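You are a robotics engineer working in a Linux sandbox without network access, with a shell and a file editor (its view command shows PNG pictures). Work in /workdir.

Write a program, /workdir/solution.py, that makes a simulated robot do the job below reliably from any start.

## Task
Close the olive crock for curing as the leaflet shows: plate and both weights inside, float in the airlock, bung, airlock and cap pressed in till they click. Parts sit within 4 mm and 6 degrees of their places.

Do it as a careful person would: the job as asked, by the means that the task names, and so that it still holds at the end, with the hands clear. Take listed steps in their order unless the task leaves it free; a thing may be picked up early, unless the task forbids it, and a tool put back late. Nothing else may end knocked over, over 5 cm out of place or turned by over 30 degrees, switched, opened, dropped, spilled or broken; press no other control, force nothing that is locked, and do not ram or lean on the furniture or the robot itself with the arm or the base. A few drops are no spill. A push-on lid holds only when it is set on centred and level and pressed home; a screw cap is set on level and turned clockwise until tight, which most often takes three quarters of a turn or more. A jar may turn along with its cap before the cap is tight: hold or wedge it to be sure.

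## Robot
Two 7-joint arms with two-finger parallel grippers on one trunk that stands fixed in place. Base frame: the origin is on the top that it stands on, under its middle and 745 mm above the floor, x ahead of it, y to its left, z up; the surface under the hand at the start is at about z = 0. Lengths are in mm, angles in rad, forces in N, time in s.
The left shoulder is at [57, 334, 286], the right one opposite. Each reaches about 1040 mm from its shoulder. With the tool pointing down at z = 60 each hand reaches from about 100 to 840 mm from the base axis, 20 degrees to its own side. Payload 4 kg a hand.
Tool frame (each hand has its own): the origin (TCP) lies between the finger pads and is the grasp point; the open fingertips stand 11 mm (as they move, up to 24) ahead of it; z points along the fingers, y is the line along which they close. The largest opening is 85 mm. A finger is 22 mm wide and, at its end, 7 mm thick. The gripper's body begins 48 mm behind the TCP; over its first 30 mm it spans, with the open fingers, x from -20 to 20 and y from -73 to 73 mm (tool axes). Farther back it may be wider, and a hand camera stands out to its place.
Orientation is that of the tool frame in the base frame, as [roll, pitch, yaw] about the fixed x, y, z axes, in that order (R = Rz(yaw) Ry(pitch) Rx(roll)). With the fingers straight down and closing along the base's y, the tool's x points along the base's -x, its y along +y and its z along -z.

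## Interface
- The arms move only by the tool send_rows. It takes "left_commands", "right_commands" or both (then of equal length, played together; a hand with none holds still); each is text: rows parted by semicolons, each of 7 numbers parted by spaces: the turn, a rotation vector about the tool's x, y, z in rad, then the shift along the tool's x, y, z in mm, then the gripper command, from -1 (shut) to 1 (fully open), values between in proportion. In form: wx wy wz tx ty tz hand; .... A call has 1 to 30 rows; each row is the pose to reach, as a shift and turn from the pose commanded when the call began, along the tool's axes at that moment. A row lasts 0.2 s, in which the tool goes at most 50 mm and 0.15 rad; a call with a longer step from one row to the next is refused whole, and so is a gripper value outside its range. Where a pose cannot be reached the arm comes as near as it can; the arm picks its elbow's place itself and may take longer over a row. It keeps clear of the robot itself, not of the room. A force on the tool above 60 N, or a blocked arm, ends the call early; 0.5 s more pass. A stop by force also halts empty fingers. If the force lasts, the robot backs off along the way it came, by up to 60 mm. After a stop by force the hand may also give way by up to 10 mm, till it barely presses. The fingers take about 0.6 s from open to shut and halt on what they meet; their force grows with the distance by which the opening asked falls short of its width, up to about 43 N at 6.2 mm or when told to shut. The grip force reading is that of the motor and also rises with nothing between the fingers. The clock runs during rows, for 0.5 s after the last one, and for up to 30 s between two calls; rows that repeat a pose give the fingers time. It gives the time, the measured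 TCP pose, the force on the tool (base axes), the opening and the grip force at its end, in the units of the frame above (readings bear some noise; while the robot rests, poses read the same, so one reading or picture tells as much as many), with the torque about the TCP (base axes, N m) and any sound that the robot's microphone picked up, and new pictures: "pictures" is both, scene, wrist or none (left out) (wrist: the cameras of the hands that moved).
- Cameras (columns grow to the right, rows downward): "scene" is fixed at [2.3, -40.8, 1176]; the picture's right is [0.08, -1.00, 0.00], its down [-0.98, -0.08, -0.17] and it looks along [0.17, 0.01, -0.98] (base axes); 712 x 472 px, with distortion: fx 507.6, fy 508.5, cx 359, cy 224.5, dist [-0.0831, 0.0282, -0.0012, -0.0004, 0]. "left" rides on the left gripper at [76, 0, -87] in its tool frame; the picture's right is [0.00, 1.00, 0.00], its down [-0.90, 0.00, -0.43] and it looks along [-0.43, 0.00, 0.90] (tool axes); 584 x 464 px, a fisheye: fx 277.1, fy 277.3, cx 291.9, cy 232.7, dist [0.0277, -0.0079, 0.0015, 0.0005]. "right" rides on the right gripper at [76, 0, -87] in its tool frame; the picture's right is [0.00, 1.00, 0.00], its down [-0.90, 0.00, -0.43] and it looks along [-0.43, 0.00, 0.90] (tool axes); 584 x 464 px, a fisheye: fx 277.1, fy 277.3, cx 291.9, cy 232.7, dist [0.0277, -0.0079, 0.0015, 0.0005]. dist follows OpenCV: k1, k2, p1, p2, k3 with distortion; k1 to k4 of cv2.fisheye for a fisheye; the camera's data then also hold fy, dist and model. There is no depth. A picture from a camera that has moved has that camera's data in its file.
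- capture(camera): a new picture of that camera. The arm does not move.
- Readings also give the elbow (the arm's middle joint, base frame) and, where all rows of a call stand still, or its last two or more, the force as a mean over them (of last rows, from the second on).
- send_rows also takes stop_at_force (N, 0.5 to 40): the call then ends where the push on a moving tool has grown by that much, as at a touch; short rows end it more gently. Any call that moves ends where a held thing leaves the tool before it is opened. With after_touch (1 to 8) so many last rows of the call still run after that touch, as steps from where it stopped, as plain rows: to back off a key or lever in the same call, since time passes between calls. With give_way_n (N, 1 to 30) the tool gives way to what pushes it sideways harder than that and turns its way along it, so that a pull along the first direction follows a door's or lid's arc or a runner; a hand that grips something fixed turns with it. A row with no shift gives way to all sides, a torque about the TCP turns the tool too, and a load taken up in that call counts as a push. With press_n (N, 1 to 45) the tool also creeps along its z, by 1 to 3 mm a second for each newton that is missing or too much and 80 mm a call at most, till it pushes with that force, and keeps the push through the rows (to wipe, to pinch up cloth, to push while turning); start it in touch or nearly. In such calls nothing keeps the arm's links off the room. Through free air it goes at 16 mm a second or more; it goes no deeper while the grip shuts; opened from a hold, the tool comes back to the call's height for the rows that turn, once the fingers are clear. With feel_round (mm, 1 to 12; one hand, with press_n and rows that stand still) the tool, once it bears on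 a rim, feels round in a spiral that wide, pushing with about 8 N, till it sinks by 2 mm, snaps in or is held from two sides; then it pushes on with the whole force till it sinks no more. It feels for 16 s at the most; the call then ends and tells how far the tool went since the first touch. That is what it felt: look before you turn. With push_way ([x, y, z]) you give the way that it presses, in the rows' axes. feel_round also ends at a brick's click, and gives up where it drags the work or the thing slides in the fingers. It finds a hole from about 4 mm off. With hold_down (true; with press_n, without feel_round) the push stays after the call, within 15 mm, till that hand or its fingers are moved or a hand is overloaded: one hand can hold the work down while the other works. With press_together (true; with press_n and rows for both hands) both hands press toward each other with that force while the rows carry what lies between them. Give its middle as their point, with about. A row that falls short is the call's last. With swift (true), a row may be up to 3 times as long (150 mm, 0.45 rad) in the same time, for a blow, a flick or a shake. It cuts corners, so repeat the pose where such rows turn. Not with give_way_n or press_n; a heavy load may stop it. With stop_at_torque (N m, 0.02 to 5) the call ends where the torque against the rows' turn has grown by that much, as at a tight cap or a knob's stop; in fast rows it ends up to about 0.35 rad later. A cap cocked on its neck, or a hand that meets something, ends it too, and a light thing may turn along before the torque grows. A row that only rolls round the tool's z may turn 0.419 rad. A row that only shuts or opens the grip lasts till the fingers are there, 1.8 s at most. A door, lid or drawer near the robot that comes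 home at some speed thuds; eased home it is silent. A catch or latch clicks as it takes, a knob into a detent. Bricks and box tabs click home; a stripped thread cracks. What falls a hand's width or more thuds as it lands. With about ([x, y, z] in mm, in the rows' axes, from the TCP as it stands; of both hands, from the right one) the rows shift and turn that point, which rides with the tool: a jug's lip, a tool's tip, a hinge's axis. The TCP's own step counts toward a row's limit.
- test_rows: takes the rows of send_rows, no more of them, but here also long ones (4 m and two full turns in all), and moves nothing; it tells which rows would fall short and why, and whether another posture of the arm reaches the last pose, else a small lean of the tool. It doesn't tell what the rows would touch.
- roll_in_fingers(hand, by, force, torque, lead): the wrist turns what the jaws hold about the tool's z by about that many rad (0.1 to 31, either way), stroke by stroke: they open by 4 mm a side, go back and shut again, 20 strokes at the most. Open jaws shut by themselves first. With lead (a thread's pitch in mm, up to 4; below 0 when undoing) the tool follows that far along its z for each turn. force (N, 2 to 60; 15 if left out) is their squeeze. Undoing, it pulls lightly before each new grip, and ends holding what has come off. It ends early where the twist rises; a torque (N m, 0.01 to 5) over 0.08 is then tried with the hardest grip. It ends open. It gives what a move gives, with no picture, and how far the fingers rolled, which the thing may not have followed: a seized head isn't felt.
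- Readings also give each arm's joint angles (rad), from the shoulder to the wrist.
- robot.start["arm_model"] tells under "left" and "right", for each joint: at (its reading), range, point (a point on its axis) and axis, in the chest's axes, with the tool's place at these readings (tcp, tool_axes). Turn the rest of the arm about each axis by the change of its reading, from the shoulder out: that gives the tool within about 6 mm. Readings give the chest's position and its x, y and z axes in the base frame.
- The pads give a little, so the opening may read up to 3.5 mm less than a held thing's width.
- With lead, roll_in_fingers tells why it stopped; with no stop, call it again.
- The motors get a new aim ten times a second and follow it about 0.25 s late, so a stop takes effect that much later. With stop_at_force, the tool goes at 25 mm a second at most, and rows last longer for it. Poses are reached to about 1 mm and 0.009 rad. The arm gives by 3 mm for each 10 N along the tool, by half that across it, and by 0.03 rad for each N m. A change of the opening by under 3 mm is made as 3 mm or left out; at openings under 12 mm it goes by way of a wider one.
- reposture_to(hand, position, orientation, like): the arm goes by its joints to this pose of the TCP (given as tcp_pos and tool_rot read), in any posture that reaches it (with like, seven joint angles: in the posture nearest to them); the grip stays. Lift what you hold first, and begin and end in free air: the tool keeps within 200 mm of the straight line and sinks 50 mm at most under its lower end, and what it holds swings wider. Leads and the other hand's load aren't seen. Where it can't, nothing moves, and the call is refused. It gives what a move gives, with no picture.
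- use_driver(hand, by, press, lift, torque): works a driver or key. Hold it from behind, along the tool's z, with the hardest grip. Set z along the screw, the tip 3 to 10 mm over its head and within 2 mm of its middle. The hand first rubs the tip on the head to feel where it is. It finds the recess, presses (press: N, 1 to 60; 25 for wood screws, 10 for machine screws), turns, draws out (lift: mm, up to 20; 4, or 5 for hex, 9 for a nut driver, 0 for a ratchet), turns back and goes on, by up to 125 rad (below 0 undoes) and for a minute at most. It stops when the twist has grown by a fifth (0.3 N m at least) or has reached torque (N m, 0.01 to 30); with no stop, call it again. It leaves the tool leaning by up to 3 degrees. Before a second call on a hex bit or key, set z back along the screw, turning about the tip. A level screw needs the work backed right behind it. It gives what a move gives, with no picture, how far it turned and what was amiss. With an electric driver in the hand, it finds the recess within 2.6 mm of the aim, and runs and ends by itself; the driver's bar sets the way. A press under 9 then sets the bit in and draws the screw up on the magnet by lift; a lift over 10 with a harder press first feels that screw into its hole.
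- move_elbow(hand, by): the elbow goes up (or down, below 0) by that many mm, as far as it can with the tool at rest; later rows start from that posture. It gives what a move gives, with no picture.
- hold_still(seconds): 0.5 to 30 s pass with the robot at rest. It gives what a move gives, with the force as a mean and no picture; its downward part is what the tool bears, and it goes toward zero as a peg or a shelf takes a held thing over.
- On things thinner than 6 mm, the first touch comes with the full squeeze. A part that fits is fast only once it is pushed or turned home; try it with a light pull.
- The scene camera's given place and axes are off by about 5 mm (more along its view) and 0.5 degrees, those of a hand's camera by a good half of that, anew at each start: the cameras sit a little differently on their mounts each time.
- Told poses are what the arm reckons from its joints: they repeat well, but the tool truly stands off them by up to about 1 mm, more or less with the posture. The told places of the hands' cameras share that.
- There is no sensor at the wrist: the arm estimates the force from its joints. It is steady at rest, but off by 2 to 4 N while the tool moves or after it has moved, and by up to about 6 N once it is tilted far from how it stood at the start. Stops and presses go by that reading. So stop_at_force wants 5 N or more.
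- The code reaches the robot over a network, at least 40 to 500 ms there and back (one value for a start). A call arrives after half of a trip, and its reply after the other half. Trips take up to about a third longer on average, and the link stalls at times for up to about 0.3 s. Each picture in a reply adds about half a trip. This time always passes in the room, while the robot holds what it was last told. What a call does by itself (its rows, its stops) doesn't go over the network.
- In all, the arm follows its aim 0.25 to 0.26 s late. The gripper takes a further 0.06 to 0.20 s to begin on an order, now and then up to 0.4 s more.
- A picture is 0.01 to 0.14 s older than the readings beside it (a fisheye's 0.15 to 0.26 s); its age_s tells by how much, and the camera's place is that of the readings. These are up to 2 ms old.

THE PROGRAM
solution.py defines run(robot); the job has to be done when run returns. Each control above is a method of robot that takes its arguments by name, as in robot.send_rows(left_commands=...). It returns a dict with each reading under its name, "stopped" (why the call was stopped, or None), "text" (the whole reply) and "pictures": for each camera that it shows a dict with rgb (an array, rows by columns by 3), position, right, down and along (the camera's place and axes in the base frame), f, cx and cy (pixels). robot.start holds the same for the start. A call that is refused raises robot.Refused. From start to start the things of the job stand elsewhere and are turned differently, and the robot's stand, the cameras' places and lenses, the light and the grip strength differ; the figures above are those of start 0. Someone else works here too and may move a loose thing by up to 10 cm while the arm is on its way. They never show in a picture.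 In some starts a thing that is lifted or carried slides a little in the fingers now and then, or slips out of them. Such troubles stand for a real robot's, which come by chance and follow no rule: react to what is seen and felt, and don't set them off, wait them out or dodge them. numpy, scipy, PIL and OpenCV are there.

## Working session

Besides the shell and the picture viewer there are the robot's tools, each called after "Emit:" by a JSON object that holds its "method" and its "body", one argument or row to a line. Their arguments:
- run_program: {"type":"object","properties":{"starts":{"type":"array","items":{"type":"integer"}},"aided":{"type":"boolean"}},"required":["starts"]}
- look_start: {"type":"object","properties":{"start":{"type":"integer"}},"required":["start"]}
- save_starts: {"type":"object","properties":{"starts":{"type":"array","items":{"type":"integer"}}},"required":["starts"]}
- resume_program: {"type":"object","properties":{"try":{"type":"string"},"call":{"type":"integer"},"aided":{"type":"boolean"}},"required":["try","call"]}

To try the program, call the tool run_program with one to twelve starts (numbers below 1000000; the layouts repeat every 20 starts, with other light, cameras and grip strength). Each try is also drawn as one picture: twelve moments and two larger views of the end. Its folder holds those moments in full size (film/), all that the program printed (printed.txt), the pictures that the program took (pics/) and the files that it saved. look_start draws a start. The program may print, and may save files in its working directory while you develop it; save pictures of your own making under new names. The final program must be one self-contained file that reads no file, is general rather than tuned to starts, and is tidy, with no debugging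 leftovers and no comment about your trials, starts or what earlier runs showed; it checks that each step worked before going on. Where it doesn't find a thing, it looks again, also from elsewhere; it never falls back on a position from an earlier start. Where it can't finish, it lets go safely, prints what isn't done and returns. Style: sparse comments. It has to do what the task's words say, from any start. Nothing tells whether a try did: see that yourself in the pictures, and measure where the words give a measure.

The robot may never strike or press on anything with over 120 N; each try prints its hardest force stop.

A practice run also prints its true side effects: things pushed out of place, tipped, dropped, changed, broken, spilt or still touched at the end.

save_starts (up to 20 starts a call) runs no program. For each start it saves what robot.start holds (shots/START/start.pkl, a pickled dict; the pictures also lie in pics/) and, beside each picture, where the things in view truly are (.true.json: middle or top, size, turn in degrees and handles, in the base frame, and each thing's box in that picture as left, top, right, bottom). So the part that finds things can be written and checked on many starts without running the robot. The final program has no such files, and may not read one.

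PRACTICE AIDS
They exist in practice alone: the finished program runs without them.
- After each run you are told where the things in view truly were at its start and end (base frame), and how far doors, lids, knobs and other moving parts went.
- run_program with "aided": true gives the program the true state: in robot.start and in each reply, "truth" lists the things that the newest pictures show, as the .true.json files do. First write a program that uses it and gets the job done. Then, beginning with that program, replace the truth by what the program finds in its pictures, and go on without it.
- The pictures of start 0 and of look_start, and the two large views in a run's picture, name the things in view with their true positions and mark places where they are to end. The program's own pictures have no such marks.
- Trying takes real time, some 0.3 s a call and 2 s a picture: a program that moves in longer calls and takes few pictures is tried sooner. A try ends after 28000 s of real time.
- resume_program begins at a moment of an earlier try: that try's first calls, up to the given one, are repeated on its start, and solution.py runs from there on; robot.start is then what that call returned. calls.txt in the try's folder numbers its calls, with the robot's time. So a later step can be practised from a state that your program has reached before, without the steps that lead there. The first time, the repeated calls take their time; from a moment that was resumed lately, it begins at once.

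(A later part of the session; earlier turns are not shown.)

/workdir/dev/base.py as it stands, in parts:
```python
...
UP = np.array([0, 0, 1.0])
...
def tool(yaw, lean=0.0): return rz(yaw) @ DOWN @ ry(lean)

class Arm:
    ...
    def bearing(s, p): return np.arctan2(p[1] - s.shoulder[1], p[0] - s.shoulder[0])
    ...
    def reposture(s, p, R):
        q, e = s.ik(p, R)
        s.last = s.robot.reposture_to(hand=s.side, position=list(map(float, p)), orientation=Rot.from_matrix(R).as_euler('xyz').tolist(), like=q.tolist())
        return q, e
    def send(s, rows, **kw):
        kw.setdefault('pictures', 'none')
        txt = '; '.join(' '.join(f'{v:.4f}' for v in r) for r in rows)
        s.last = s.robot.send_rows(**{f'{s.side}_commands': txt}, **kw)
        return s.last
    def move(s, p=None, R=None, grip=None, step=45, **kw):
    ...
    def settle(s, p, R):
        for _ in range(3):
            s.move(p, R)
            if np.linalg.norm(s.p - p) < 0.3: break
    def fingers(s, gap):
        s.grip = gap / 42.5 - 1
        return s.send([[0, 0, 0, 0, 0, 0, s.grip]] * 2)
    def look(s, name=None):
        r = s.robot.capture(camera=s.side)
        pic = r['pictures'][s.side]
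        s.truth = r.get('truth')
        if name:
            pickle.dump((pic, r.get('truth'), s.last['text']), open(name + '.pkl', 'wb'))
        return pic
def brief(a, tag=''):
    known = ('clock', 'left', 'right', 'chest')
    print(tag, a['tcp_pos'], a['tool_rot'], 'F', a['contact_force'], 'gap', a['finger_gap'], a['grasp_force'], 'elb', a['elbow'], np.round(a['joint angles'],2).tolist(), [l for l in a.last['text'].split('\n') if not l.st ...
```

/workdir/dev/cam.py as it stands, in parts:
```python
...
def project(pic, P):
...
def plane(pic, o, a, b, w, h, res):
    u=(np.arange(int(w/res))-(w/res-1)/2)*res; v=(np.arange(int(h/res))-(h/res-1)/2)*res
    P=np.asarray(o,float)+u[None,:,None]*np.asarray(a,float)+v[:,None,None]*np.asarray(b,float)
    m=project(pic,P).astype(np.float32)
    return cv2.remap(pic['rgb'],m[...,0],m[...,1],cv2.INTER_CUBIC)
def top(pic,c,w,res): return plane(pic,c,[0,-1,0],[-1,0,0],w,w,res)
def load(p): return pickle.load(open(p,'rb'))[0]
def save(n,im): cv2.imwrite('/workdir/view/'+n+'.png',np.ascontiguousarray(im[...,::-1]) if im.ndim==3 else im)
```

Emit:
{"method": "run_program", "body": {
  "starts": [0],
  "aided": true
}}

```text
start 0: the program ran to its end; ended at 178 s after 103 calls; force stops 0; side effects: none; picture: runs/006_start0/film.png
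truly, at the start (base frame, mm): olive crock middle [397.0, 109.0, 58.0], turned 21.0 degrees; pressing plate middle [321.0, 521.0, 24.0], turned -57.0 degrees; half-moon weight middle [255.0, 353.0, 22.0], turned 36.0 degrees; half-moon weight middle [394.0, 380.0, 22.0], turned 93.0 degrees; crock lid middle [344.0, -156.0, 22.0], turned -90.0 degrees; airlock float middle [340.0, -306.0, 25.0], turned -90.0 degrees; rubber bung middle [104.0, -129.0, 14.0], turned -127.0 degrees; airlock body middle [437.0, -311.0, 38.0], turned -90.0 degrees; airlock cap middle [453.0, -224.0, 13.0], turned -90.0 degrees; olive crock leaflet middle [605.0, 127.0, 133.0], turned -90.0 degrees; airlock tray middle [353.0, -211.0, 11.0], turned -90.0 degrees; weights tray middle [344.0, 450.0, 6.0], turned -87.0 degrees
truly, at the end (base frame, mm): olive crock middle [397.0, 109.0, 58.0], turned 21.0 degrees; pressing plate middle [321.0, 521.0, 24.0], turned -57.0 degrees; half-moon weight middle [255.0, 353.0, 22.0], turned 36.0 degrees; half-moon weight middle [394.0, 380.0, 22.0], turned 93.0 degrees; crock lid middle [344.0, -156.0, 22.0], turned -90.0 degrees; airlock float middle [341.0, -307.0, 25.0], turned -89.0 degrees; rubber bung middle [104.0, -129.0, 14.0], turned -127.0 degrees; airlock body middle [437.0, -312.0, 38.0], turned -97.0 degrees; airlock cap middle [454.0, -225.0, 13.0], turned -86.0 degrees; airlock tray middle [353.0, -211.0, 11.0], turned -90.0 degrees; olive crock leaflet middle [605.0, 127.0, 133.0], turned -90.0 degrees
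, 0.55, 0.81, -1.98] ['right hand out of reach, approached as far as the arm can: row 1 (row 1: the arm would meet the other arm; short by 43.0 mm and 0.0 rad)']
airlock cap [452.9, -223.8, 31.9] [-3.139, 0.002, -0.904] F [0.9, -1.3, 1.3] gap 64.7 0.0 elb [407.0, -523.9, 424.0] [-0.48, 1.25, -1.38, 1.96, 1.33, 1.28, -2.32] []
 [439.1, -150.7, 470.0] [3.138, 0.006, -0.904] F [-0.3, -1.0, 0.9] gap 42.9 42.0 elb [202.0, -331.1, 682.0] [0.04, 0.35, -0.68, 0.97, 0.23, 1.88, -1.53] []
 [440.4, -151.2, 504.2] [-3.138, -0.002, -0.915] F [0.5, -1.3, 1.0] gap 42.9 42.1 elb [211.8, -322.1, 678.2] [0.1, 0.38, -0.67, 0.82, 0.26, 2.01, -1.53] []
 [440.0, -151.2, 518.4] [-3.139, 0.0, -0.908] F [1.0, -0.4, 0.3] gap 42.9 41.9 elb [198.1, -289.1, 681.2] [0.33, 0.35, -0.22, 0.74, 0.08, 2.05, -1.4] ['right hand out of reach, approached as far as the arm can: row 1 (row 1: joint 6 at its end (1 is at the shoulder); short by 10.0 mm and 0.0 rad)']
airlock float [339.8, -305.2, 54.7] [3.137, -0.002, -0.906] F [-0.4, -0.5, 1.3] gap 44.7 0.0 elb [246.0, -329.8, 662.9] [0.03, 0.46, -0.08, 2.37, 0.13, 0.32, -1.12] []
 [439.9, -151.9, 470.0] [-3.136, 0.002, -0.902] F [0.3, -1.4, 0.4] gap 21.3 42.7 elb [176.0, -301.0, 689.0] [0.29, 0.29, -0.22, 1.0, 0.06, 1.86, -1.39] []
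 [440.4, -151.3, 505.0] [3.14, -0.004, -0.911] F [0.0, -0.7, -0.1] gap 21.3 43.0 elb [191.9, -292.0, 684.1] [0.32, 0.34, -0.22, 0.81, 0.08, 2.0, -1.4] []
 [439.8, -150.7, 519.7] [3.14, -0.004, -0.911] F [0.7, -0.1, 1.0] gap 21.3 42.3 elb [191.9, -274.9, 682.1] [0.43, 0.35, -0.02, 0.74, 0.01, 2.06, -1.35] ['right hand out of reach, approached as far as the arm can: row 1 (row 1: joint 6 at its end (1 is at the shoulder); short by 8.0 mm and 0.0 rad)']
airlock body [436.6, -311.0, 70.0] [-3.142, 0.002, -0.908] F [0.2, -1.2, 1.8] gap 60.3 0.0 elb [273.9, -319.1, 647.9] [0.08, 0.53, 0.04, 2.06, -0.05, 0.55, -0.91] []
 [439.0, -151.3, 469.8] [-3.136, 0.002, -0.906] F [-0.1, -1.4, -0.2] gap 35.6 42.5 elb [166.1, -283.0, 690.1] [0.46, 0.28, 0.04, 1.0, -0.01, 1.85, -1.33] []
 [440.5, -151.3, 505.1] [3.136, -0.002, -0.904] F [0.2, -0.5, 0.7] gap 35.6 42.5 elb [183.0, -274.0, 684.1] [0.46, 0.33, 0.05, 0.82, -0.01, 2.0, -1.33] []
 [440.0, -152.0, 521.2] [-3.136, 0.002, -0.904] F [-0.1, -0.7, 0.8] gap 35.6 42.6 elb [188.9, -273.0, 682.2] [0.46, 0.34, 0.05, 0.74, -0.02, 2.06, -1.33] ['right hand out of reach, approached as far as the arm can: row 1 (row 1: joint 6 at its end (1 is at the shoulder); short by 28.0 mm and 0.0 rad)']
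```

```bash
cd /workdir; python3 - <<'E'
import sys; sys.path.insert(0,'dev')
from cam import *
import re
rows=[]
b=np.radians(-52); d=np.array([np.cos(b),np.sin(b),0]); a=np.array([d[1],-d[0],0])
def grid(im,res,w,h):
    im=im.copy()
    for k in range(-80,81,10):
        x=int(im.shape[1]/2+k/res); y=int(im.shape[0]/2+k/res)
        cv2.line(im,(x,0),(x,8),(0,255,255)); cv2.line(im,(0,y),(8,y),(0,255,255))
    return im
for n in ['lid','cap','loat','body']:
    r=[]
    for k in 'abc':
        pic,tr,txt=pickle.load(open(f'runs/006_start0/{n}_{k}.pkl','rb'))
        p=np.array(eval(re.search(r'right_tcp_pos: (.*)',txt).group(1)))
        res=0.35 if n=='lid' else 0.2
        r.append(grid(plane(pic,p-[0,0,30],a,[0,0,-1],480*res+.01,(200 if n=='lid' else 380)*res+.01,res),res,0,0))
    rows.append(np.hstack(r))
save('held',np.vstack(rows))
E
```

```text
(no output)
```

View /workdir/view/held.png

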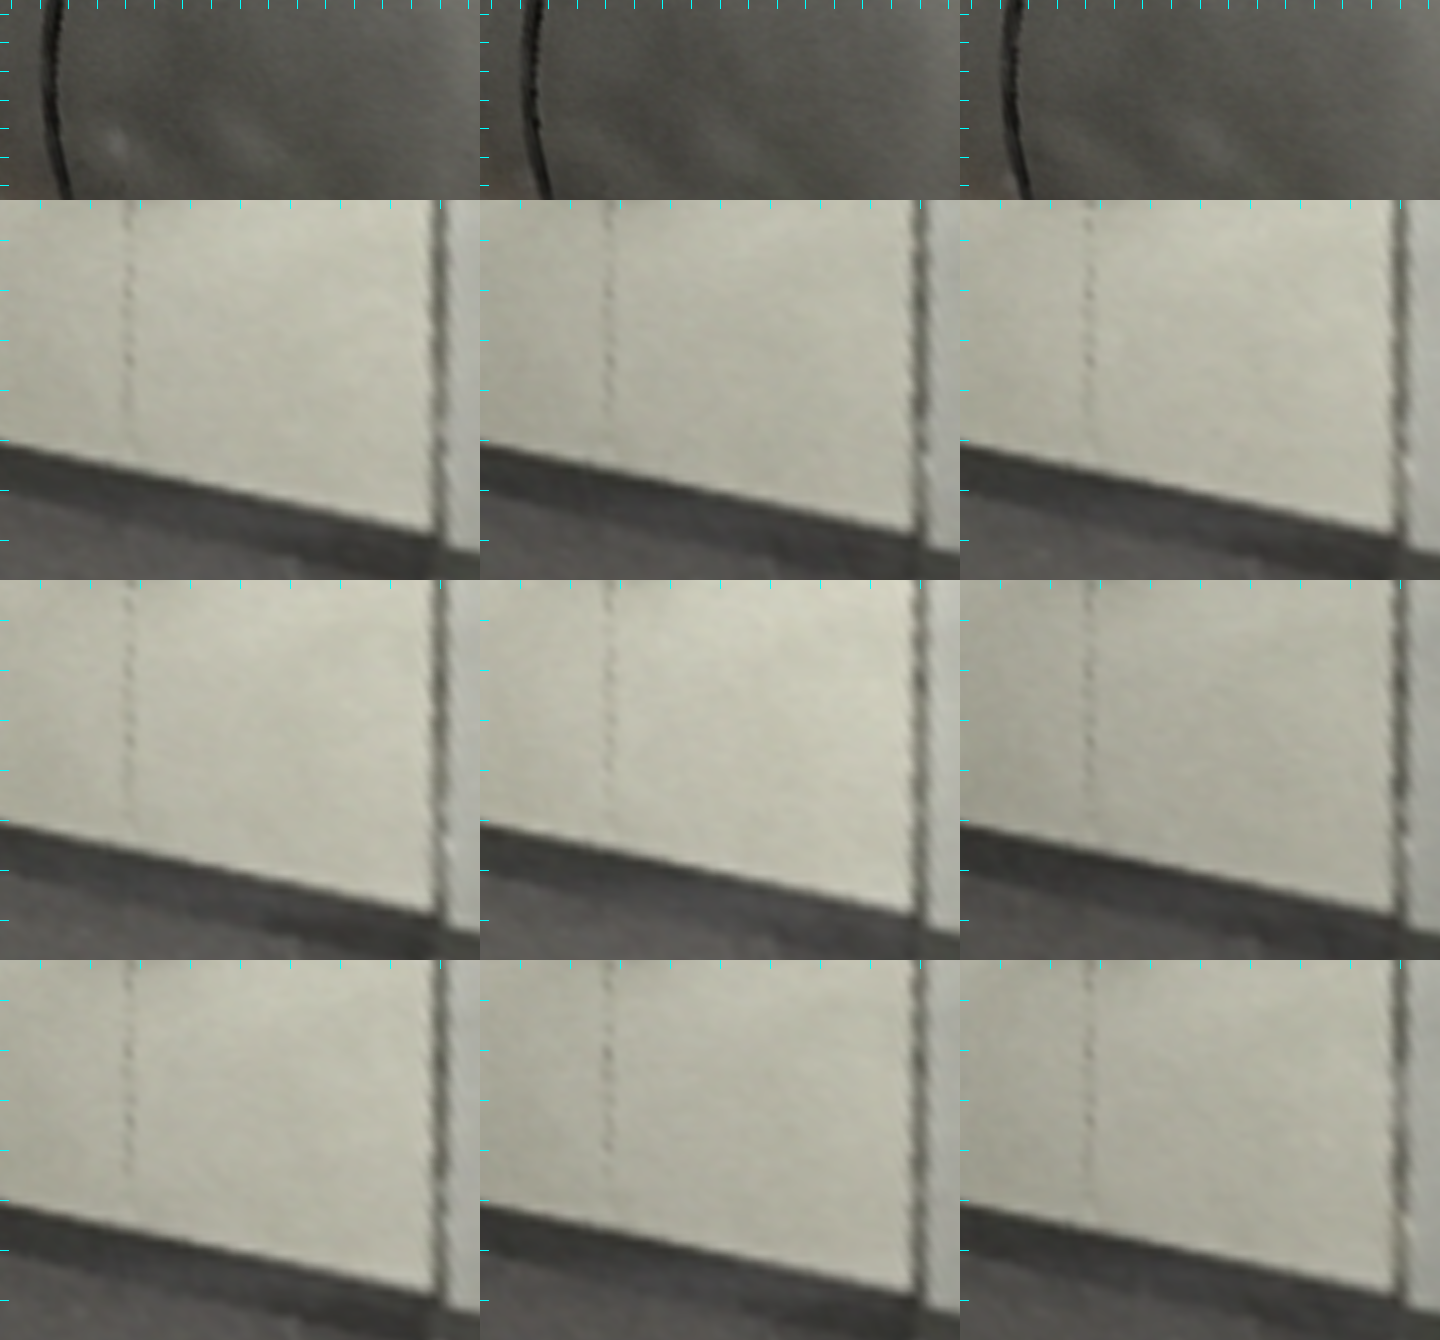

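```bash
cd /workdir; grep -A3 "crock lid" runs/006_start0/printed.txt | cut -c1-60; python3 - <<'E'
import sys; sys.path.insert(0,'dev')
from cam import *
import re
rows=[]
b=np.radians(-52); d=np.array([np.cos(b),np.sin(b),0]); a=np.array([d[1],-d[0],0])
def grid(im,res,w,h):
    im=im.copy()
    for k in range(-80,81,10):
        x=int(im.shape[1]/2+k/res); y=int(im.shape[0]/2+k/res)
        cv2.line(im,(x,0),(x,8),(0,255,255)); cv2.line(im,(0,y),(8,y),(0,255,255))
    return im
lines=open('runs/006_start0/printed.txt').read().split('\n')
for n,nm in [('lid','crock lid'),('cap','airlock cap'),('loat','airlock float'),('body','airlock body')]:
    r=[]
    i0=[i for i,l in enumerate(lines) if l.startswith(nm)][0]
    for j,k in enumerate('abc'):
        pic,tr,txt=pickle.load(open(f'runs/006_start0/{n}_{k}.pkl','rb'))
        p=np.array(eval(re.search(r'\[.*?\]',lines[i0+1+j]).group(0)))
        res=0.4 if n=='lid' else 0.25
        r.append(grid(plane(pic,p-[0,0,30],a,[0,0,-1],420*res+.01,(160 if n in('lid','cap') else 320)*res+.01,res),res,0,0))
    rows.append(np.hstack(r))
save('held',np.vstack(rows))
E
```

```text
crock lid [344.0, -167.1, 113.8] [-3.14, 0.002, -0.904] F [0
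 [352.9, -171.0, 135.2] [-3.14, 0.002, -0.904] F [0.0, -0.1,
 [352.8, -171.0, 135.1] [-3.14, 0.002, -0.904] F [0.1, 0.0, 
 [352.8, -171.0, 135.1] [-3.14, 0.002, -0.904] F [-0.1, -0.1
```

View /workdir/view/held.png

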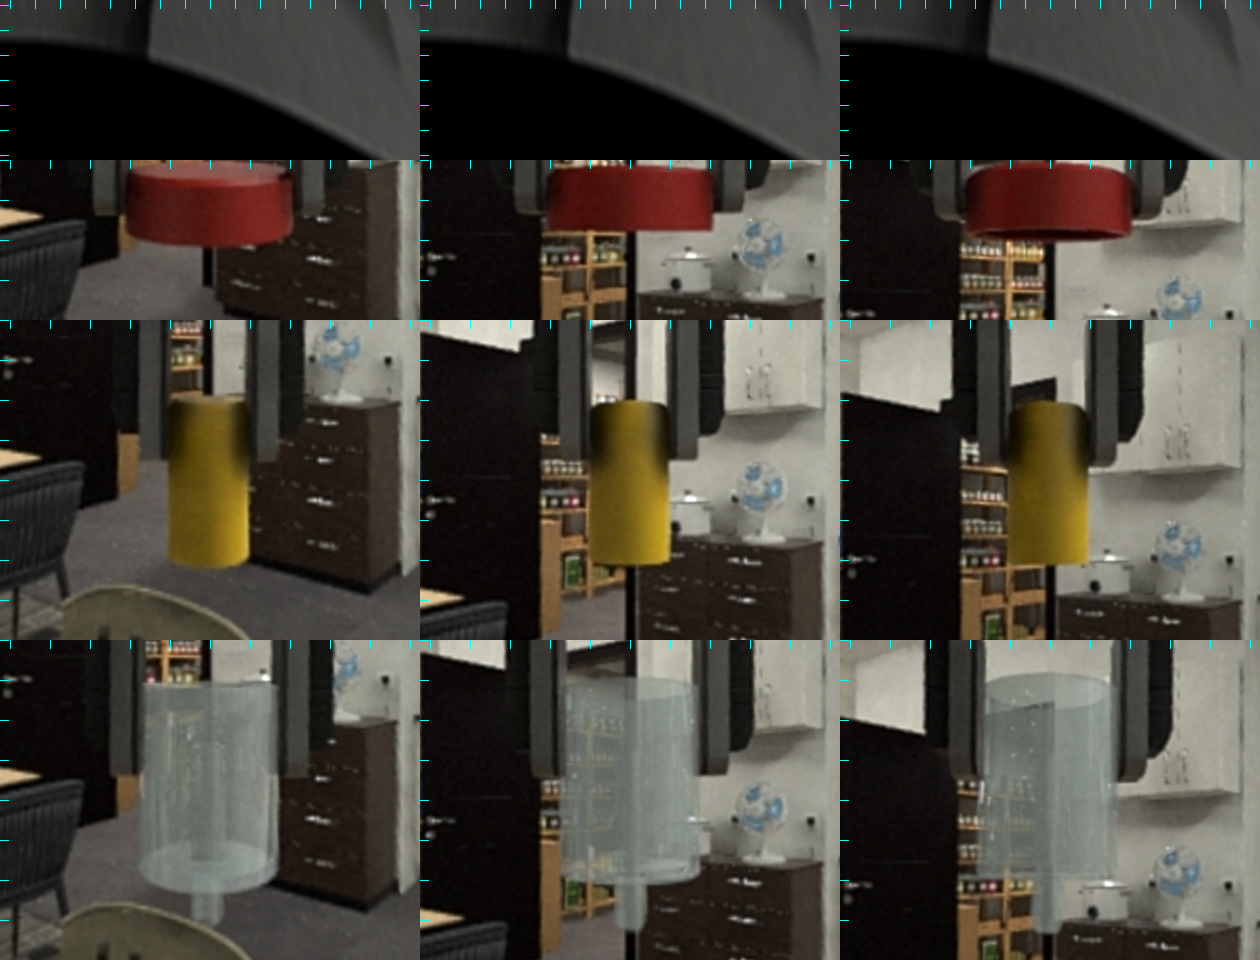

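```bash
cd /workdir; cat >> dev/cam.py <<'E'
def ticks(im,res,step=10):
    im=im.copy()
    for k in range(-200,201,step):
        x=int(round((im.shape[1]-1)/2+k/res)); y=int(round((im.shape[0]-1)/2+k/res))
        l=16 if k==0 else 7
        cv2.line(im,(x,0),(x,l),(0,255,255)); cv2.line(im,(0,y),(l,y),(0,255,255))
    return im
E
python3 - <<'E'
import sys; sys.path.insert(0,'dev')
from cam import *
L=lambda n: load(f'runs/003_start0/{n}.pkl')
a=[ticks(top(L('crock'),[397,109,115],160,.4),.4),ticks(top(L('w1'),[394,380,21],160,.4),.4),ticks(top(L('plate'),[321,521,43],160,.4),.4)]
b=[ticks(top(L('lid'),[344,-156,38],60,.15),.15),ticks(top(L('bung'),[104,-129,27],60,.15),.15),ticks(top(L('body'),[437,-311,69],60,.15),.15)]
save('t',np.vstack([np.hstack(a),np.hstack([x[:400,:400] for x in b])]))
E
```

```text
(no output)
```

View /workdir/view/t.png

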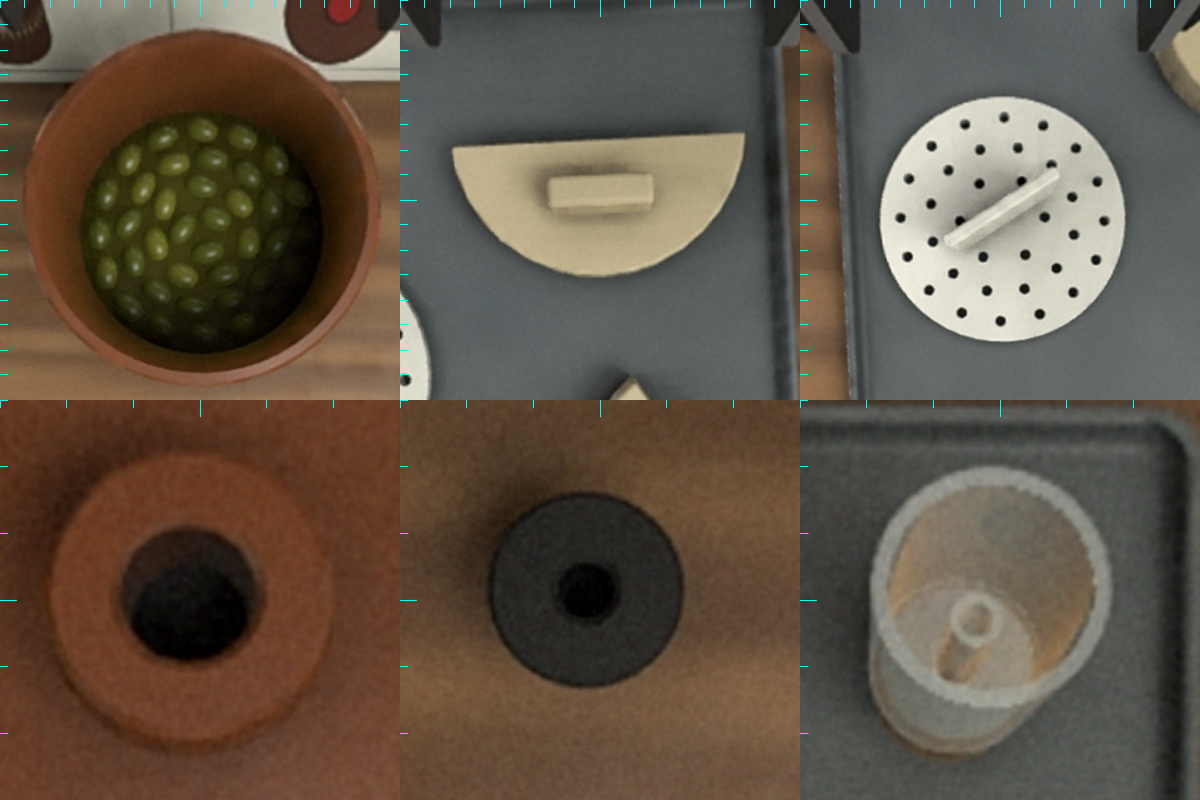

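```bash
cd /workdir; cat > dev/e4.py <<'E'
def wrap(a): return (a + np.pi) % (2 * np.pi) - np.pi
def yaw_of(R): return np.arctan2(R[1, 1], R[0, 1]) - np.pi / 2
def twist(a, p, yaw): return (yaw - a.bearing(p)) % (2 * np.pi)
def carry(a, p, yaw):
    p0 = a.p; t0 = twist(a, p0, yaw_of(a.R)); t1 = twist(a, p, yaw); R0 = a.R
    y0 = a.bearing(p0) + t0; y1 = a.bearing(p) + t1
    n = int(np.ceil(max(np.linalg.norm(p - p0) / 35, abs(y1 - y0) / 0.13, 1)))
    i = 0
    while i < n:
        m = min(n, i + 20); P, Rr = a.p, a.R
        rows = [[*Rot.from_matrix(Rr.T @ tool(y0 + (y1 - y0) * k / n)).as_rotvec(), *(Rr.T @ (p0 + (p - p0) * k / n - P)), a.grip] for k in range(i + 1, m + 1)]
        r = a.send(rows); i = m
        if r['stopped']: brief(a, 'CARRY STOP'); return r
def tr(a, name, near=None):
    a.look()
    c = [t for t in a.truth if t['name'] == name]
    if not c: print('   not seen', name); return None
    if near is not None: c.sort(key=lambda t: np.linalg.norm(np.array(t['centre'][:2]) - near[:2]))
    t = c[0]; print('   truth', name, t['centre'], t['yaw'], t['tilt'], t['foot_top_z'], 'tcp', a['tcp_pos'])
    return t
def down(a, dist, force, step=4):
    n = int(np.ceil(dist / step)); d = a.R.T @ -UP
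    return a.send([[0, 0, 0, *(d * dist * (i + 1) / n), a.grip] for i in range(n)], stop_at_force=force)
def best_yaw(a, p, yaws):
    return min(yaws, key=lambda y: abs(abs(twist(a, p, y) - np.pi) - 1.4))
def run(robot):
    L, R = Arm(robot, 'left'), Arm(robot, 'right')
    R.reposture([300, -380, 340], tool(-np.pi / 2))
    L.reposture([330, 250, 340], tool(np.pi / 2))
    robot.capture(camera='scene')
    L.look(); T = L.truth + robot.start['truth']
    get = lambda n: [t for t in T if t['name'] == n]
    crock = np.array(get('olive crock')[0]['centre']) * [1, 1, 0]
    H = L.bearing(crock) + np.pi / 2
    def pick(a, name, c, yaws, z, gap, off=0.0):
        c = np.array(c) * [1, 1, 0]
        y = best_yaw(a, c, yaws(None))
        a.reposture(c + 230 * UP, tool(y)); a.fingers(gap)
        t = tr(a, name, c); c = np.array(t['centre']) * [1, 1, 0]
        y = best_yaw(a, c, yaws(t)); carry(a, c + 200 * UP, y)
        a.move(c + (z + 45) * UP, tool(y)); t = tr(a, name, c); c = np.array(t['centre']) * [1, 1, 0]
        a.settle(c + (z + 45) * UP, tool(y)); a.move(c + z * UP, tool(y), step=15); a.fingers(0); brief(a, 'grip ' + name)
        a.move(c + (z + 30) * UP, step=15); tr(a, name, a.p); brief(a, 'lifted')
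        return t, y
    t0 = get('pressing plate')[0]
    t, y = pick(L, 'pressing plate', t0['centre'], lambda t: np.radians((t or t0)['yaw']) + np.array([0, np.pi]), 44, 35)
    L.move(L.p * [1, 1, 0] + 190 * UP); carry(L, crock + 190 * UP, H); L.settle(crock + 175 * UP, tool(H)); tr(L, 'pressing plate')
    down(L, 110, 7); brief(L, 'plate down'); tr(L, 'pressing plate'); L.fingers(30); L.move(crock + 220 * UP); tr(L, 'pressing plate')
    ws = []
    for t in get('half-moon weight'):
        if all(np.linalg.norm(np.array(t['centre']) - w['centre']) > 10 for w in ws): ws.append(t)
    for k, t0 in enumerate(ws):
        t, y = pick(L, 'half-moon weight', t0['centre'], lambda t: np.radians((t or t0)['yaw']) + np.array([0, np.pi]), 47, 40)
        wy = np.radians(t['yaw']); goal = H + k * np.pi
        side = np.array([-np.sin(goal), np.cos(goal), 0])
        P = crock + side * 35; Y = y + goal - wy
        L.move(L.p * [1, 1, 0] + 190 * UP); carry(L, P + 190 * UP, Y); L.settle(P + 170 * UP, tool(Y)); tr(L, 'half-moon weight', L.p)
        down(L, 110, 7); brief(L, 'weight down'); tr(L, 'half-moon weight', L.p); L.fingers(24); brief(L, 'open'); L.move(P + 220 * UP, step=20); tr(L, 'half-moon weight', L.p)
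    L.move(L.p + [0, 0, 20]); carry(L, crock + 220 * UP + 60 * np.array([np.cos(H), np.sin(H), 0]), H); L.look('inside')
    L.move(L.p + [0, 0, 100]); L.reposture([300, 320, 340], tool(np.pi / 2))
E
cat dev/base.py dev/e4.py > solution.py
```

```text
(no output)
```

Emit:
{"method": "run_program", "body": {
  "starts": [0],
  "aided": true
}}

```text
start 0: the program ran to its end; ended at 149 s after 83 calls; force stops 0; side effects: none; picture: runs/007_start0/film.png
truly, at the start (base frame, mm): olive crock middle [397.0, 109.0, 58.0], turned 21.0 degrees; pressing plate middle [321.0, 521.0, 24.0], turned -57.0 degrees; half-moon weight middle [255.0, 353.0, 22.0], turned 36.0 degrees; half-moon weight middle [394.0, 380.0, 22.0], turned 93.0 degrees; crock lid middle [344.0, -156.0, 22.0], turned -90.0 degrees; airlock float middle [340.0, -306.0, 25.0], turned -90.0 degrees; rubber bung middle [104.0, -129.0, 14.0], turned -127.0 degrees; airlock body middle [437.0, -311.0, 38.0], turned -90.0 degrees; airlock cap middle [453.0, -224.0, 13.0], turned -90.0 degrees; olive crock leaflet middle [605.0, 127.0, 133.0], turned -90.0 degrees; airlock tray middle [353.0, -211.0, 11.0], turned -90.0 degrees; weights tray middle [344.0, 450.0, 6.0], turned -87.0 degrees
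truly, at the end (base frame, mm): olive crock middle [393.0, 112.0, 58.0], turned 22.0 degrees; pressing plate middle [392.0, 113.0, 81.0], turned 53.0 degrees; half-moon weight middle [255.0, 353.0, 22.0], turned 36.0 degrees; half-moon weight middle [417.0, 92.0, 83.0], turned -124.0 degrees; crock lid middle [344.0, -156.0, 22.0], turned -90.0 degrees; airlock float middle [340.0, -306.0, 25.0], turned -90.0 degrees; rubber bung middle [104.0, -129.0, 14.0], turned -127.0 degrees; airlock body middle [437.0, -311.0, 38.0], turned -90.0 degrees; airlock cap middle [453.0, -224.0, 13.0], turned -90.0 degrees; weights tray middle [344.0, 450.0, 6.0], turned -87.0 degrees; airlock tray middle [353.0, -211.0, 11.0], turned -90.0 degrees; balcony door left sash middle [289.0, 741.0, 362.0], slid to 0.0 (shut 0.0, open 600.0); olive crock leaflet middle [605.0, 127.0, 133.0], turned -90.0 degrees
truly, parts that move: balcony door left sash slides from 0 (shut) to 600 (open) mm: 0 at the start, 0 to 0 on the way, 0 at the end
n weight [255.0, 353.0, 22.0] 36.0 0 [5.0, 39.0] tcp [258.6, 354.0, 95.8]
lifted [258.6, 354.0, 95.8] [-3.14, 0.005, 0.628] F [-0.5, -0.9, 2.4] gap 0.0 34.7 elb [175.9, 589.9, 596.0] [-1.11, 0.76, -1.51, 2.53, 1.06, 0.9, -1.84] ['left hand out of reach, approached as far as the arm can: row 1 (row 1: joint 4 at its end (1 is at the shoulder); short by 8.0 mm and 0.0 rad)']
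   truth half-moon weight [255.0, 353.0, 22.0] 36.0 0 [5.0, 39.0] tcp [368.0, 127.8, 169.5]
weight down [367.7, 127.8, 89.7] [-3.141, -0.002, 0.995] F [0.3, 0.2, 1.7] gap 0.0 32.9 elb [332.0, 361.9, 605.2] [-0.09, 0.72, -0.99, 2.05, 0.84, 0.84, -2.4] ["stopped in row 23 (left hand): the force on the tool changed by as much as was asked; the commanded pose now lies on the row's line, as far along as the tool got"]
   truth half-moon weight [255.0, 353.0, 22.0] 36.0 0 [5.0, 39.0] tcp [367.7, 127.8, 89.7]
open [369.4, 126.6, 92.0] [-3.138, -0.003, 0.993] F [5.3, -2.6, 5.2] gap 23.7 0.1 elb [333.1, 362.0, 605.0] [-0.09, 0.72, -1.0, 2.04, 0.83, 0.86, -2.39] []
   truth half-moon weight [255.0, 353.0, 22.0] 36.0 0 [5.0, 39.0] tcp [365.8, 130.4, 217.5]
   truth half-moon weight [394.0, 380.0, 22.0] 93.0 0 [5.0, 39.0] tcp [393.9, 380.0, 230.3]
   truth half-moon weight [394.0, 380.0, 22.0] 93.0 0 [5.0, 39.0] tcp [393.4, 379.8, 92.5]
grip half-moon weight [393.8, 379.4, 47.6] [3.138, 0.0, 1.627] F [1.2, -0.9, 4.0] gap 12.0 42.8 elb [273.0, 366.0, 646.9] [-0.14, 0.54, 0.01, 2.21, -0.02, 0.39, -1.46] []
   truth half-moon weight [393.0, 381.0, 51.0] 93.0 0 [34.0, 68.0] tcp [394.5, 379.9, 77.0]
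lifted [394.5, 379.9, 77.0] [3.138, 0.0, 1.625] F [0.3, -0.8, -1.7] gap 12.0 42.8 elb [245.1, 361.2, 662.9] [-0.14, 0.46, 0.02, 2.18, -0.02, 0.5, -1.46] []
   truth half-moon weight [428.0, 87.0, 142.0] -124.0 0 [125.0, 159.0] tcp [425.9, 89.7, 170.1]
weight down [426.4, 89.5, 159.8] [3.138, -0.002, -2.155] F [0.2, 0.5, -1.0] gap 12.0 43.0 elb [303.2, 330.1, 630.1] [0.03, 0.63, -0.84, 1.74, 0.53, 1.03, 1.09] ["stopped in row 5 (left hand): the force on the tool changed by as much as was asked; the commanded pose now lies on the row's line, as far along as the tool got"]
   truth half-moon weight [428.0, 87.0, 132.0] -124.0 0 [115.0, 149.0] tcp [426.4, 89.5, 159.8]
open [426.0, 89.8, 160.1] [3.138, -0.002, -2.158] F [-1.8, 1.6, 0.6] gap 24.7 1.0 elb [302.1, 329.8, 629.9] [0.03, 0.62, -0.84, 1.74, 0.53, 1.03, 1.09] []
   truth half-moon weight [417.0, 92.0, 83.0] -124.0 0 [66.0, 100.0] tcp [426.6, 90.4, 219.9]
```

```bash
cd /workdir; cut -c1-330 runs/007_start0/printed.txt | head -14
```

```text
   truth pressing plate [321.0, 521.0, 24.0] -57.0 0 [5.0, 43.0] tcp [321.0, 520.8, 230.0]
   truth pressing plate [321.0, 521.0, 24.0] -57.0 0 [5.0, 43.0] tcp [320.3, 521.1, 88.8]
grip pressing plate [320.7, 520.7, 44.3] [3.14, 0.0, 2.143] F [1.3, 0.0, 0.8] gap 6.0 40.7 elb [230.0, 458.9, 648.0] [-0.62, 0.53, 0.02, 2.26, -0.03, 0.35, -1.48] []
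   truth pressing plate [322.0, 522.0, 53.0] -57.0 0 [34.0, 73.0] tcp [321.6, 521.9, 73.6]
lifted [321.6, 521.9, 73.6] [3.138, 0.0, 2.143] F [0.6, 1.8, -0.6] gap 6.0 41.7 elb [204.1, 442.9, 664.9] [-0.64, 0.45, 0.0, 2.23, 0.0, 0.46, -1.51] []
   truth pressing plate [398.0, 108.0, 155.0] 57.0 0 [136.0, 174.0] tcp [398.0, 108.6, 175.1]
plate down [398.3, 108.6, 101.2] [3.141, 0.002, -2.152] F [1.1, -0.8, 0.8] gap 6.0 41.5 elb [322.0, 334.0, 615.0] [0.01, 0.68, -0.85, 1.92, 0.69, 0.85, 0.92] ["stopped in row 21 (left hand): the force on the tool changed by as much as was asked; the commanded pose now lies on the row's line, as far along as the tool got"]
   truth pressing plate [399.0, 108.0, 81.0] 57.0 0 [62.0, 100.0] tcp [398.3, 108.6, 101.2]
   truth pressing plate [399.0, 109.0, 81.0] 57.0 0 [62.0, 100.0] tcp [395.8, 108.9, 219.7]
   truth half-moon weight [255.0, 353.0, 22.0] 36.0 0 [5.0, 39.0] tcp [254.9, 353.0, 230.0]
   truth half-moon weight [255.0, 353.0, 22.0] 36.0 0 [5.0, 39.0] tcp [256.0, 353.5, 113.3]
grip half-moon weight [258.0, 353.5, 98.9] [-3.14, 0.004, 0.628] F [-0.2, 0.0, 1.6] gap 0.0 35.1 elb [169.0, 583.0, 604.0] [-1.12, 0.73, -1.5, 2.53, 1.03, 0.88, -1.81] []
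   truth half-moon weight [255.0, 353.0, 22.0] 36.0 0 [5.0, 39.0] tcp [258.6, 354.0, 95.8]
lifted [258.6, 354.0, 95.8] [-3.14, 0.005, 0.628] F [-0.5, -0.9, 2.4] gap 0.0 34.7 elb [175.9, 589.9, 596.0] [-1.11, 0.76, -1.51, 2.53, 1.06, 0.9, -1.84] ['left hand out of reach, approached as far as the arm can: row 1 (row 1: joint 4 at its end (1 is at the shoulder); short by 8.0 mm and 0.0 rad)']
```

View /workdir/runs/007_start0/film.png

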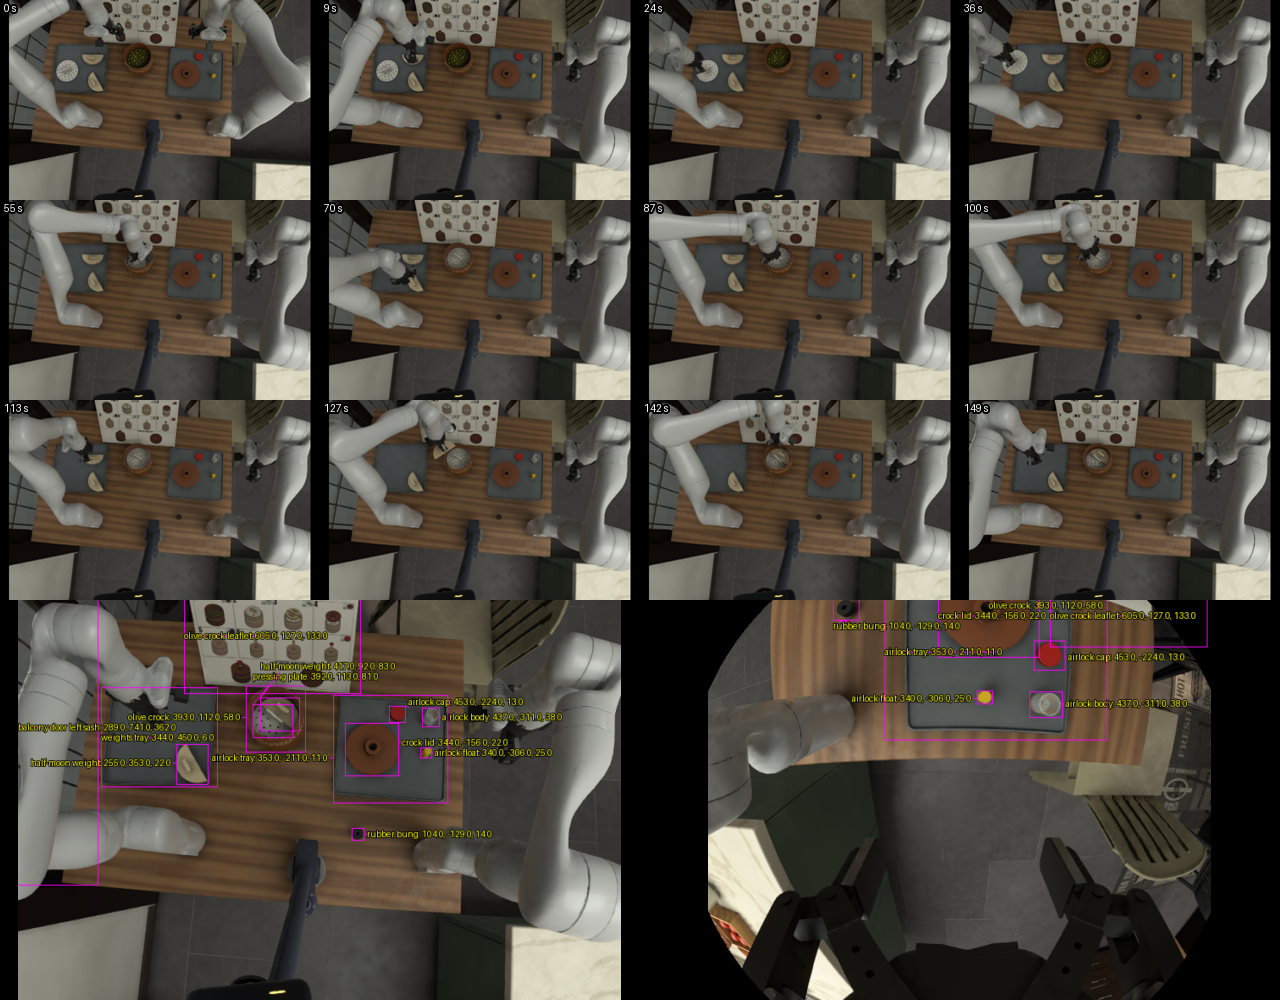

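```bash
cd /workdir; ls runs/007_start0/pics | grep png | tr '\n' ' '; python3 - <<'E'
import sys,glob; sys.path.insert(0,'dev')
from cam import *
fs=sorted(glob.glob('runs/007_start0/pics/*_left.png'))
sel=[fs[i] for i in [4,5,7,-5,-4,-1]]
ims=[cv2.imread(f)[::-1,::-1,::-1] for f in sel]
save('t',cv2.resize(np.vstack([np.hstack(ims[:3]),np.hstack(ims[3:])]),None,fx=.85,fy=.85,interpolation=cv2.INTER_AREA))
E
```

```text
000_left.png 000_right.png 000_scene.png 004_scene.png 005_left.png 009_left.png 013_left.png 021_left.png 030_left.png 033_left.png 036_left.png 040_left.png 044_left.png 052_left.png 060_left.png 063_left.png 066_left.png 071_left.png 074_left.png 083_left.png 092_left.png 094_left.png 097_left.png 101_left.png 
```

View /workdir/view/t.png

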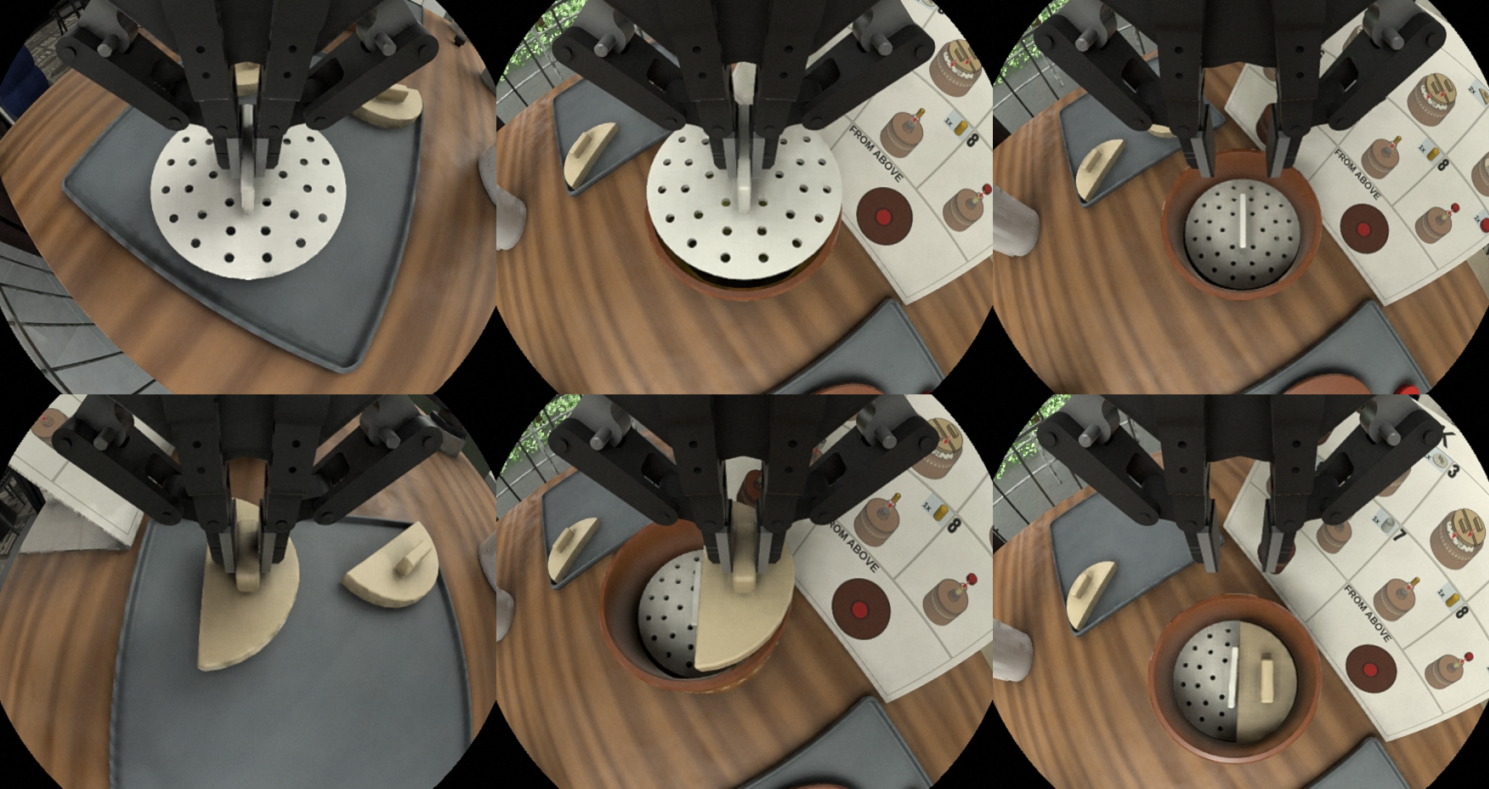

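```bash
cd /workdir; cat > dev/fitdev.py <<'E'
import sys,json; sys.path.insert(0,'/workdir/dev')
from cam import *
from scipy.spatial.transform import Rotation as Rot
from scipy.optimize import least_squares
from scipy.ndimage import map_coordinates
def loadpng(f):
    d=json.load(open(f.replace('.png','.json')))
    d={k:(np.array(v) if isinstance(v,list) else v) for k,v in d.items()}
    d['rgb']=cv2.imread(f)[...,::-1].copy(); return d
def corrected(pic,e):
    M=np.stack([pic['right'],pic['down'],pic['along']],1)
    M2=M@Rot.from_rotvec(np.array(e[3:6])/100).as_matrix()
    return dict(pic,position=pic['position']+M@e[:3],right=M2[:,0],down=M2[:,1],along=M2[:,2])
def circle(c,r,n=90,a0=0,a1=2*np.pi):
    a=np.linspace(a0,a1,n,endpoint=False); u=np.stack([np.cos(a),np.sin(a),0*a],1)
    return np.array(c)+r*u, np.stack([-u[:,1],u[:,0],0*a],1), u
def line(a,b,out,n=30):
    a=np.array(a,float);b=np.array(b,float);t=np.linspace(.05,.95,n)[:,None]
    return a+t*(b-a), np.tile((b-a)/np.linalg.norm(b-a),(n,1)), np.tile(out,(n,1)).astype(float)
def search(pic,img,P,T,O,reach,signed=True):
    uv=project(pic,P); t=project(pic,P+.5*T)-uv; t/=np.linalg.norm(t,axis=1)[:,None]
    n=t[:,::-1]*[1,-1]; n*=np.sign(((project(pic,P+.5*O)-uv)*n).sum(1))[:,None]
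    s=np.arange(-reach-1,reach+1.01,.5)
    q=uv[:,None,None]+s[None,:,None,None]*n[:,None,None]+np.array([-1.5,0,1.5])[None,None,:,None]*t[:,None,None]
    img=img.reshape(*img.shape[:2],-1)
    v=np.stack([map_coordinates(img[...,k],[q[...,1],q[...,0]],order=1,mode='nearest').mean(2) for k in range(img.shape[2])],-1)
    g=v[:,:-2]-v[:,2:]; s=s[1:-1]
    g=g[...,0] if signed else np.linalg.norm(g,axis=2)
    i=np.clip((g*np.exp(-.5*(s/reach)**2)).argmax(1),1,len(s)-2); k=np.arange(len(P))
    a,b,c=g[k,i-1],g[k,i],g[k,i+1]; ok=(b>=a)&(b>=c)&(b>1)
    off=s[i]+.5*np.clip(.5*(a-c)/np.minimum(a-2*b+c,-1e-6),-1,1)
    return uv+off[:,None]*n,n,b*ok
def lab(pic): 
    return cv2.GaussianBlur(cv2.cvtColor(pic['rgb'].astype(np.float32)/255,cv2.COLOR_RGB2Lab),(0,0),.7)*2.55
def solve(p0,items,reaches=(8,5,3,2,2),prior={}):
    keys=list(p0); x=np.array([p0[k] for k in keys],float); x0=x.copy()
    sig=np.array([prior.get(k,100) for k in keys])
    def cam(pic,p): return corrected(pic,[p.get(f'e{i}',0) for i in range(6)])
    for reach in reaches:
        p=dict(zip(keys,x))
        obs=[search(cam(pic,p),img,*f(p),reach,img.ndim==2) for pic,img,f in items]
        def res(x,split=False):
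            p=dict(zip(keys,x)); r=[(((project(cam(pic,p),f(p)[0])-u)*n).sum(1))[w>0] for (pic,img,f),(u,n,w) in zip(items,obs)]
            return r if split else np.concatenate(r+[(x-x0)/sig])
        x=least_squares(res,x,loss='cauchy',f_scale=max(.3,reach/6)).x
    p=dict(zip(keys,x)); print({k:round(float(v),2) for k,v in p.items()}); print([ (len(r),round(float(np.median(r)),2),round(float(np.median(abs(r))),2)) for r in res(x,True) if len(r)])
    return p,obs
def draw(pic,P,scale=2,im=None,col=(255,0,255)):
    if im is None: im=cv2.resize(pic['rgb'],None,fx=scale,fy=scale,interpolation=cv2.INTER_CUBIC)
    for u in project(pic,P):
        x,y=np.round((u+.5)*scale-.5).astype(int)
        if 0<=x<im.shape[1] and 0<=y<im.shape[0]: im[y,x]=col
    return im
E
cat > dev/d1.py <<'E'
from fitdev import *
import glob
f3=lambda n: load(f'/workdir/runs/003_start0/{n}.pkl'); f7=lambda n: loadpng(f'/workdir/runs/007_start0/pics/{n:03d}_left.png')
items=[]
for pic in [f3('plate'),f3('w1'),f7(9),f7(13),f7(5),f7(0)]:
    l=lab(pic); items.append((pic,l[...,0],lambda p: circle([p['px'],p['py'],9],p['pr'])))
def wt(p,part):
    R=Rot.from_euler('z',p['wa'],degrees=True).as_matrix(); o=np.array([p['wx'],p['wy'],0])
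    h=np.sqrt(p['wr']**2-p['wc']**2)
    P,T,O=line([-h,p['wc'],p['wz']],[h,p['wc'],p['wz']],[0,-1,0]) if part else circle([0,0,p['wz']],p['wr'],60,.15,np.pi-.15)
    return P@R.T+o,T@R.T,O@R.T
for pic in [f3('w1'),f7(63),f7(66),f7(71),f7(74)]:
    l=lab(pic); print(pic['position'])
p0=dict(px=321,py=521,pr=63.5,**{f'e{i}':0 for i in range(6)})
p,obs=solve(p0,items,prior={f'e{i}':10 for i in range(6)})
ims=[]
for pic in [f3('crock'),f7(101),f7(36),f3('w1')]:
    pass
e=[p[f'e{i}'] for i in range(6)]
save('t',np.hstack([ticks(top(corrected(f3('crock'),e),[397,109,115],160,.3),.3),ticks(top(corrected(f3('w1'),e),[394,380,19],160,.3),.3),ticks(top(corrected(f7(101),e),[393,112,80],160,.3),.3)]))
E
cd dev; python3 d1.py
```

```text
[353.7 379.7 176.7]
[409.  191.6 175.9]
[407.6 194.1 303.4]
[389.8 456.4 316.2]
[389.4 455.6 178.8]
{'px': 320.04, 'py': 520.58, 'pr': 63.59, 'e0': -0.22, 'e1': 2.25, 'e2': -4.94, 'e3': -0.4, 'e4': 0.46, 'e5': 0.32}
[(83, 0.13, 0.13), (69, 0.06, 0.14), (85, -0.02, 0.08), (76, -0.12, 0.13), (81, -0.07, 0.07), (81, -0.08, 0.11)]
```

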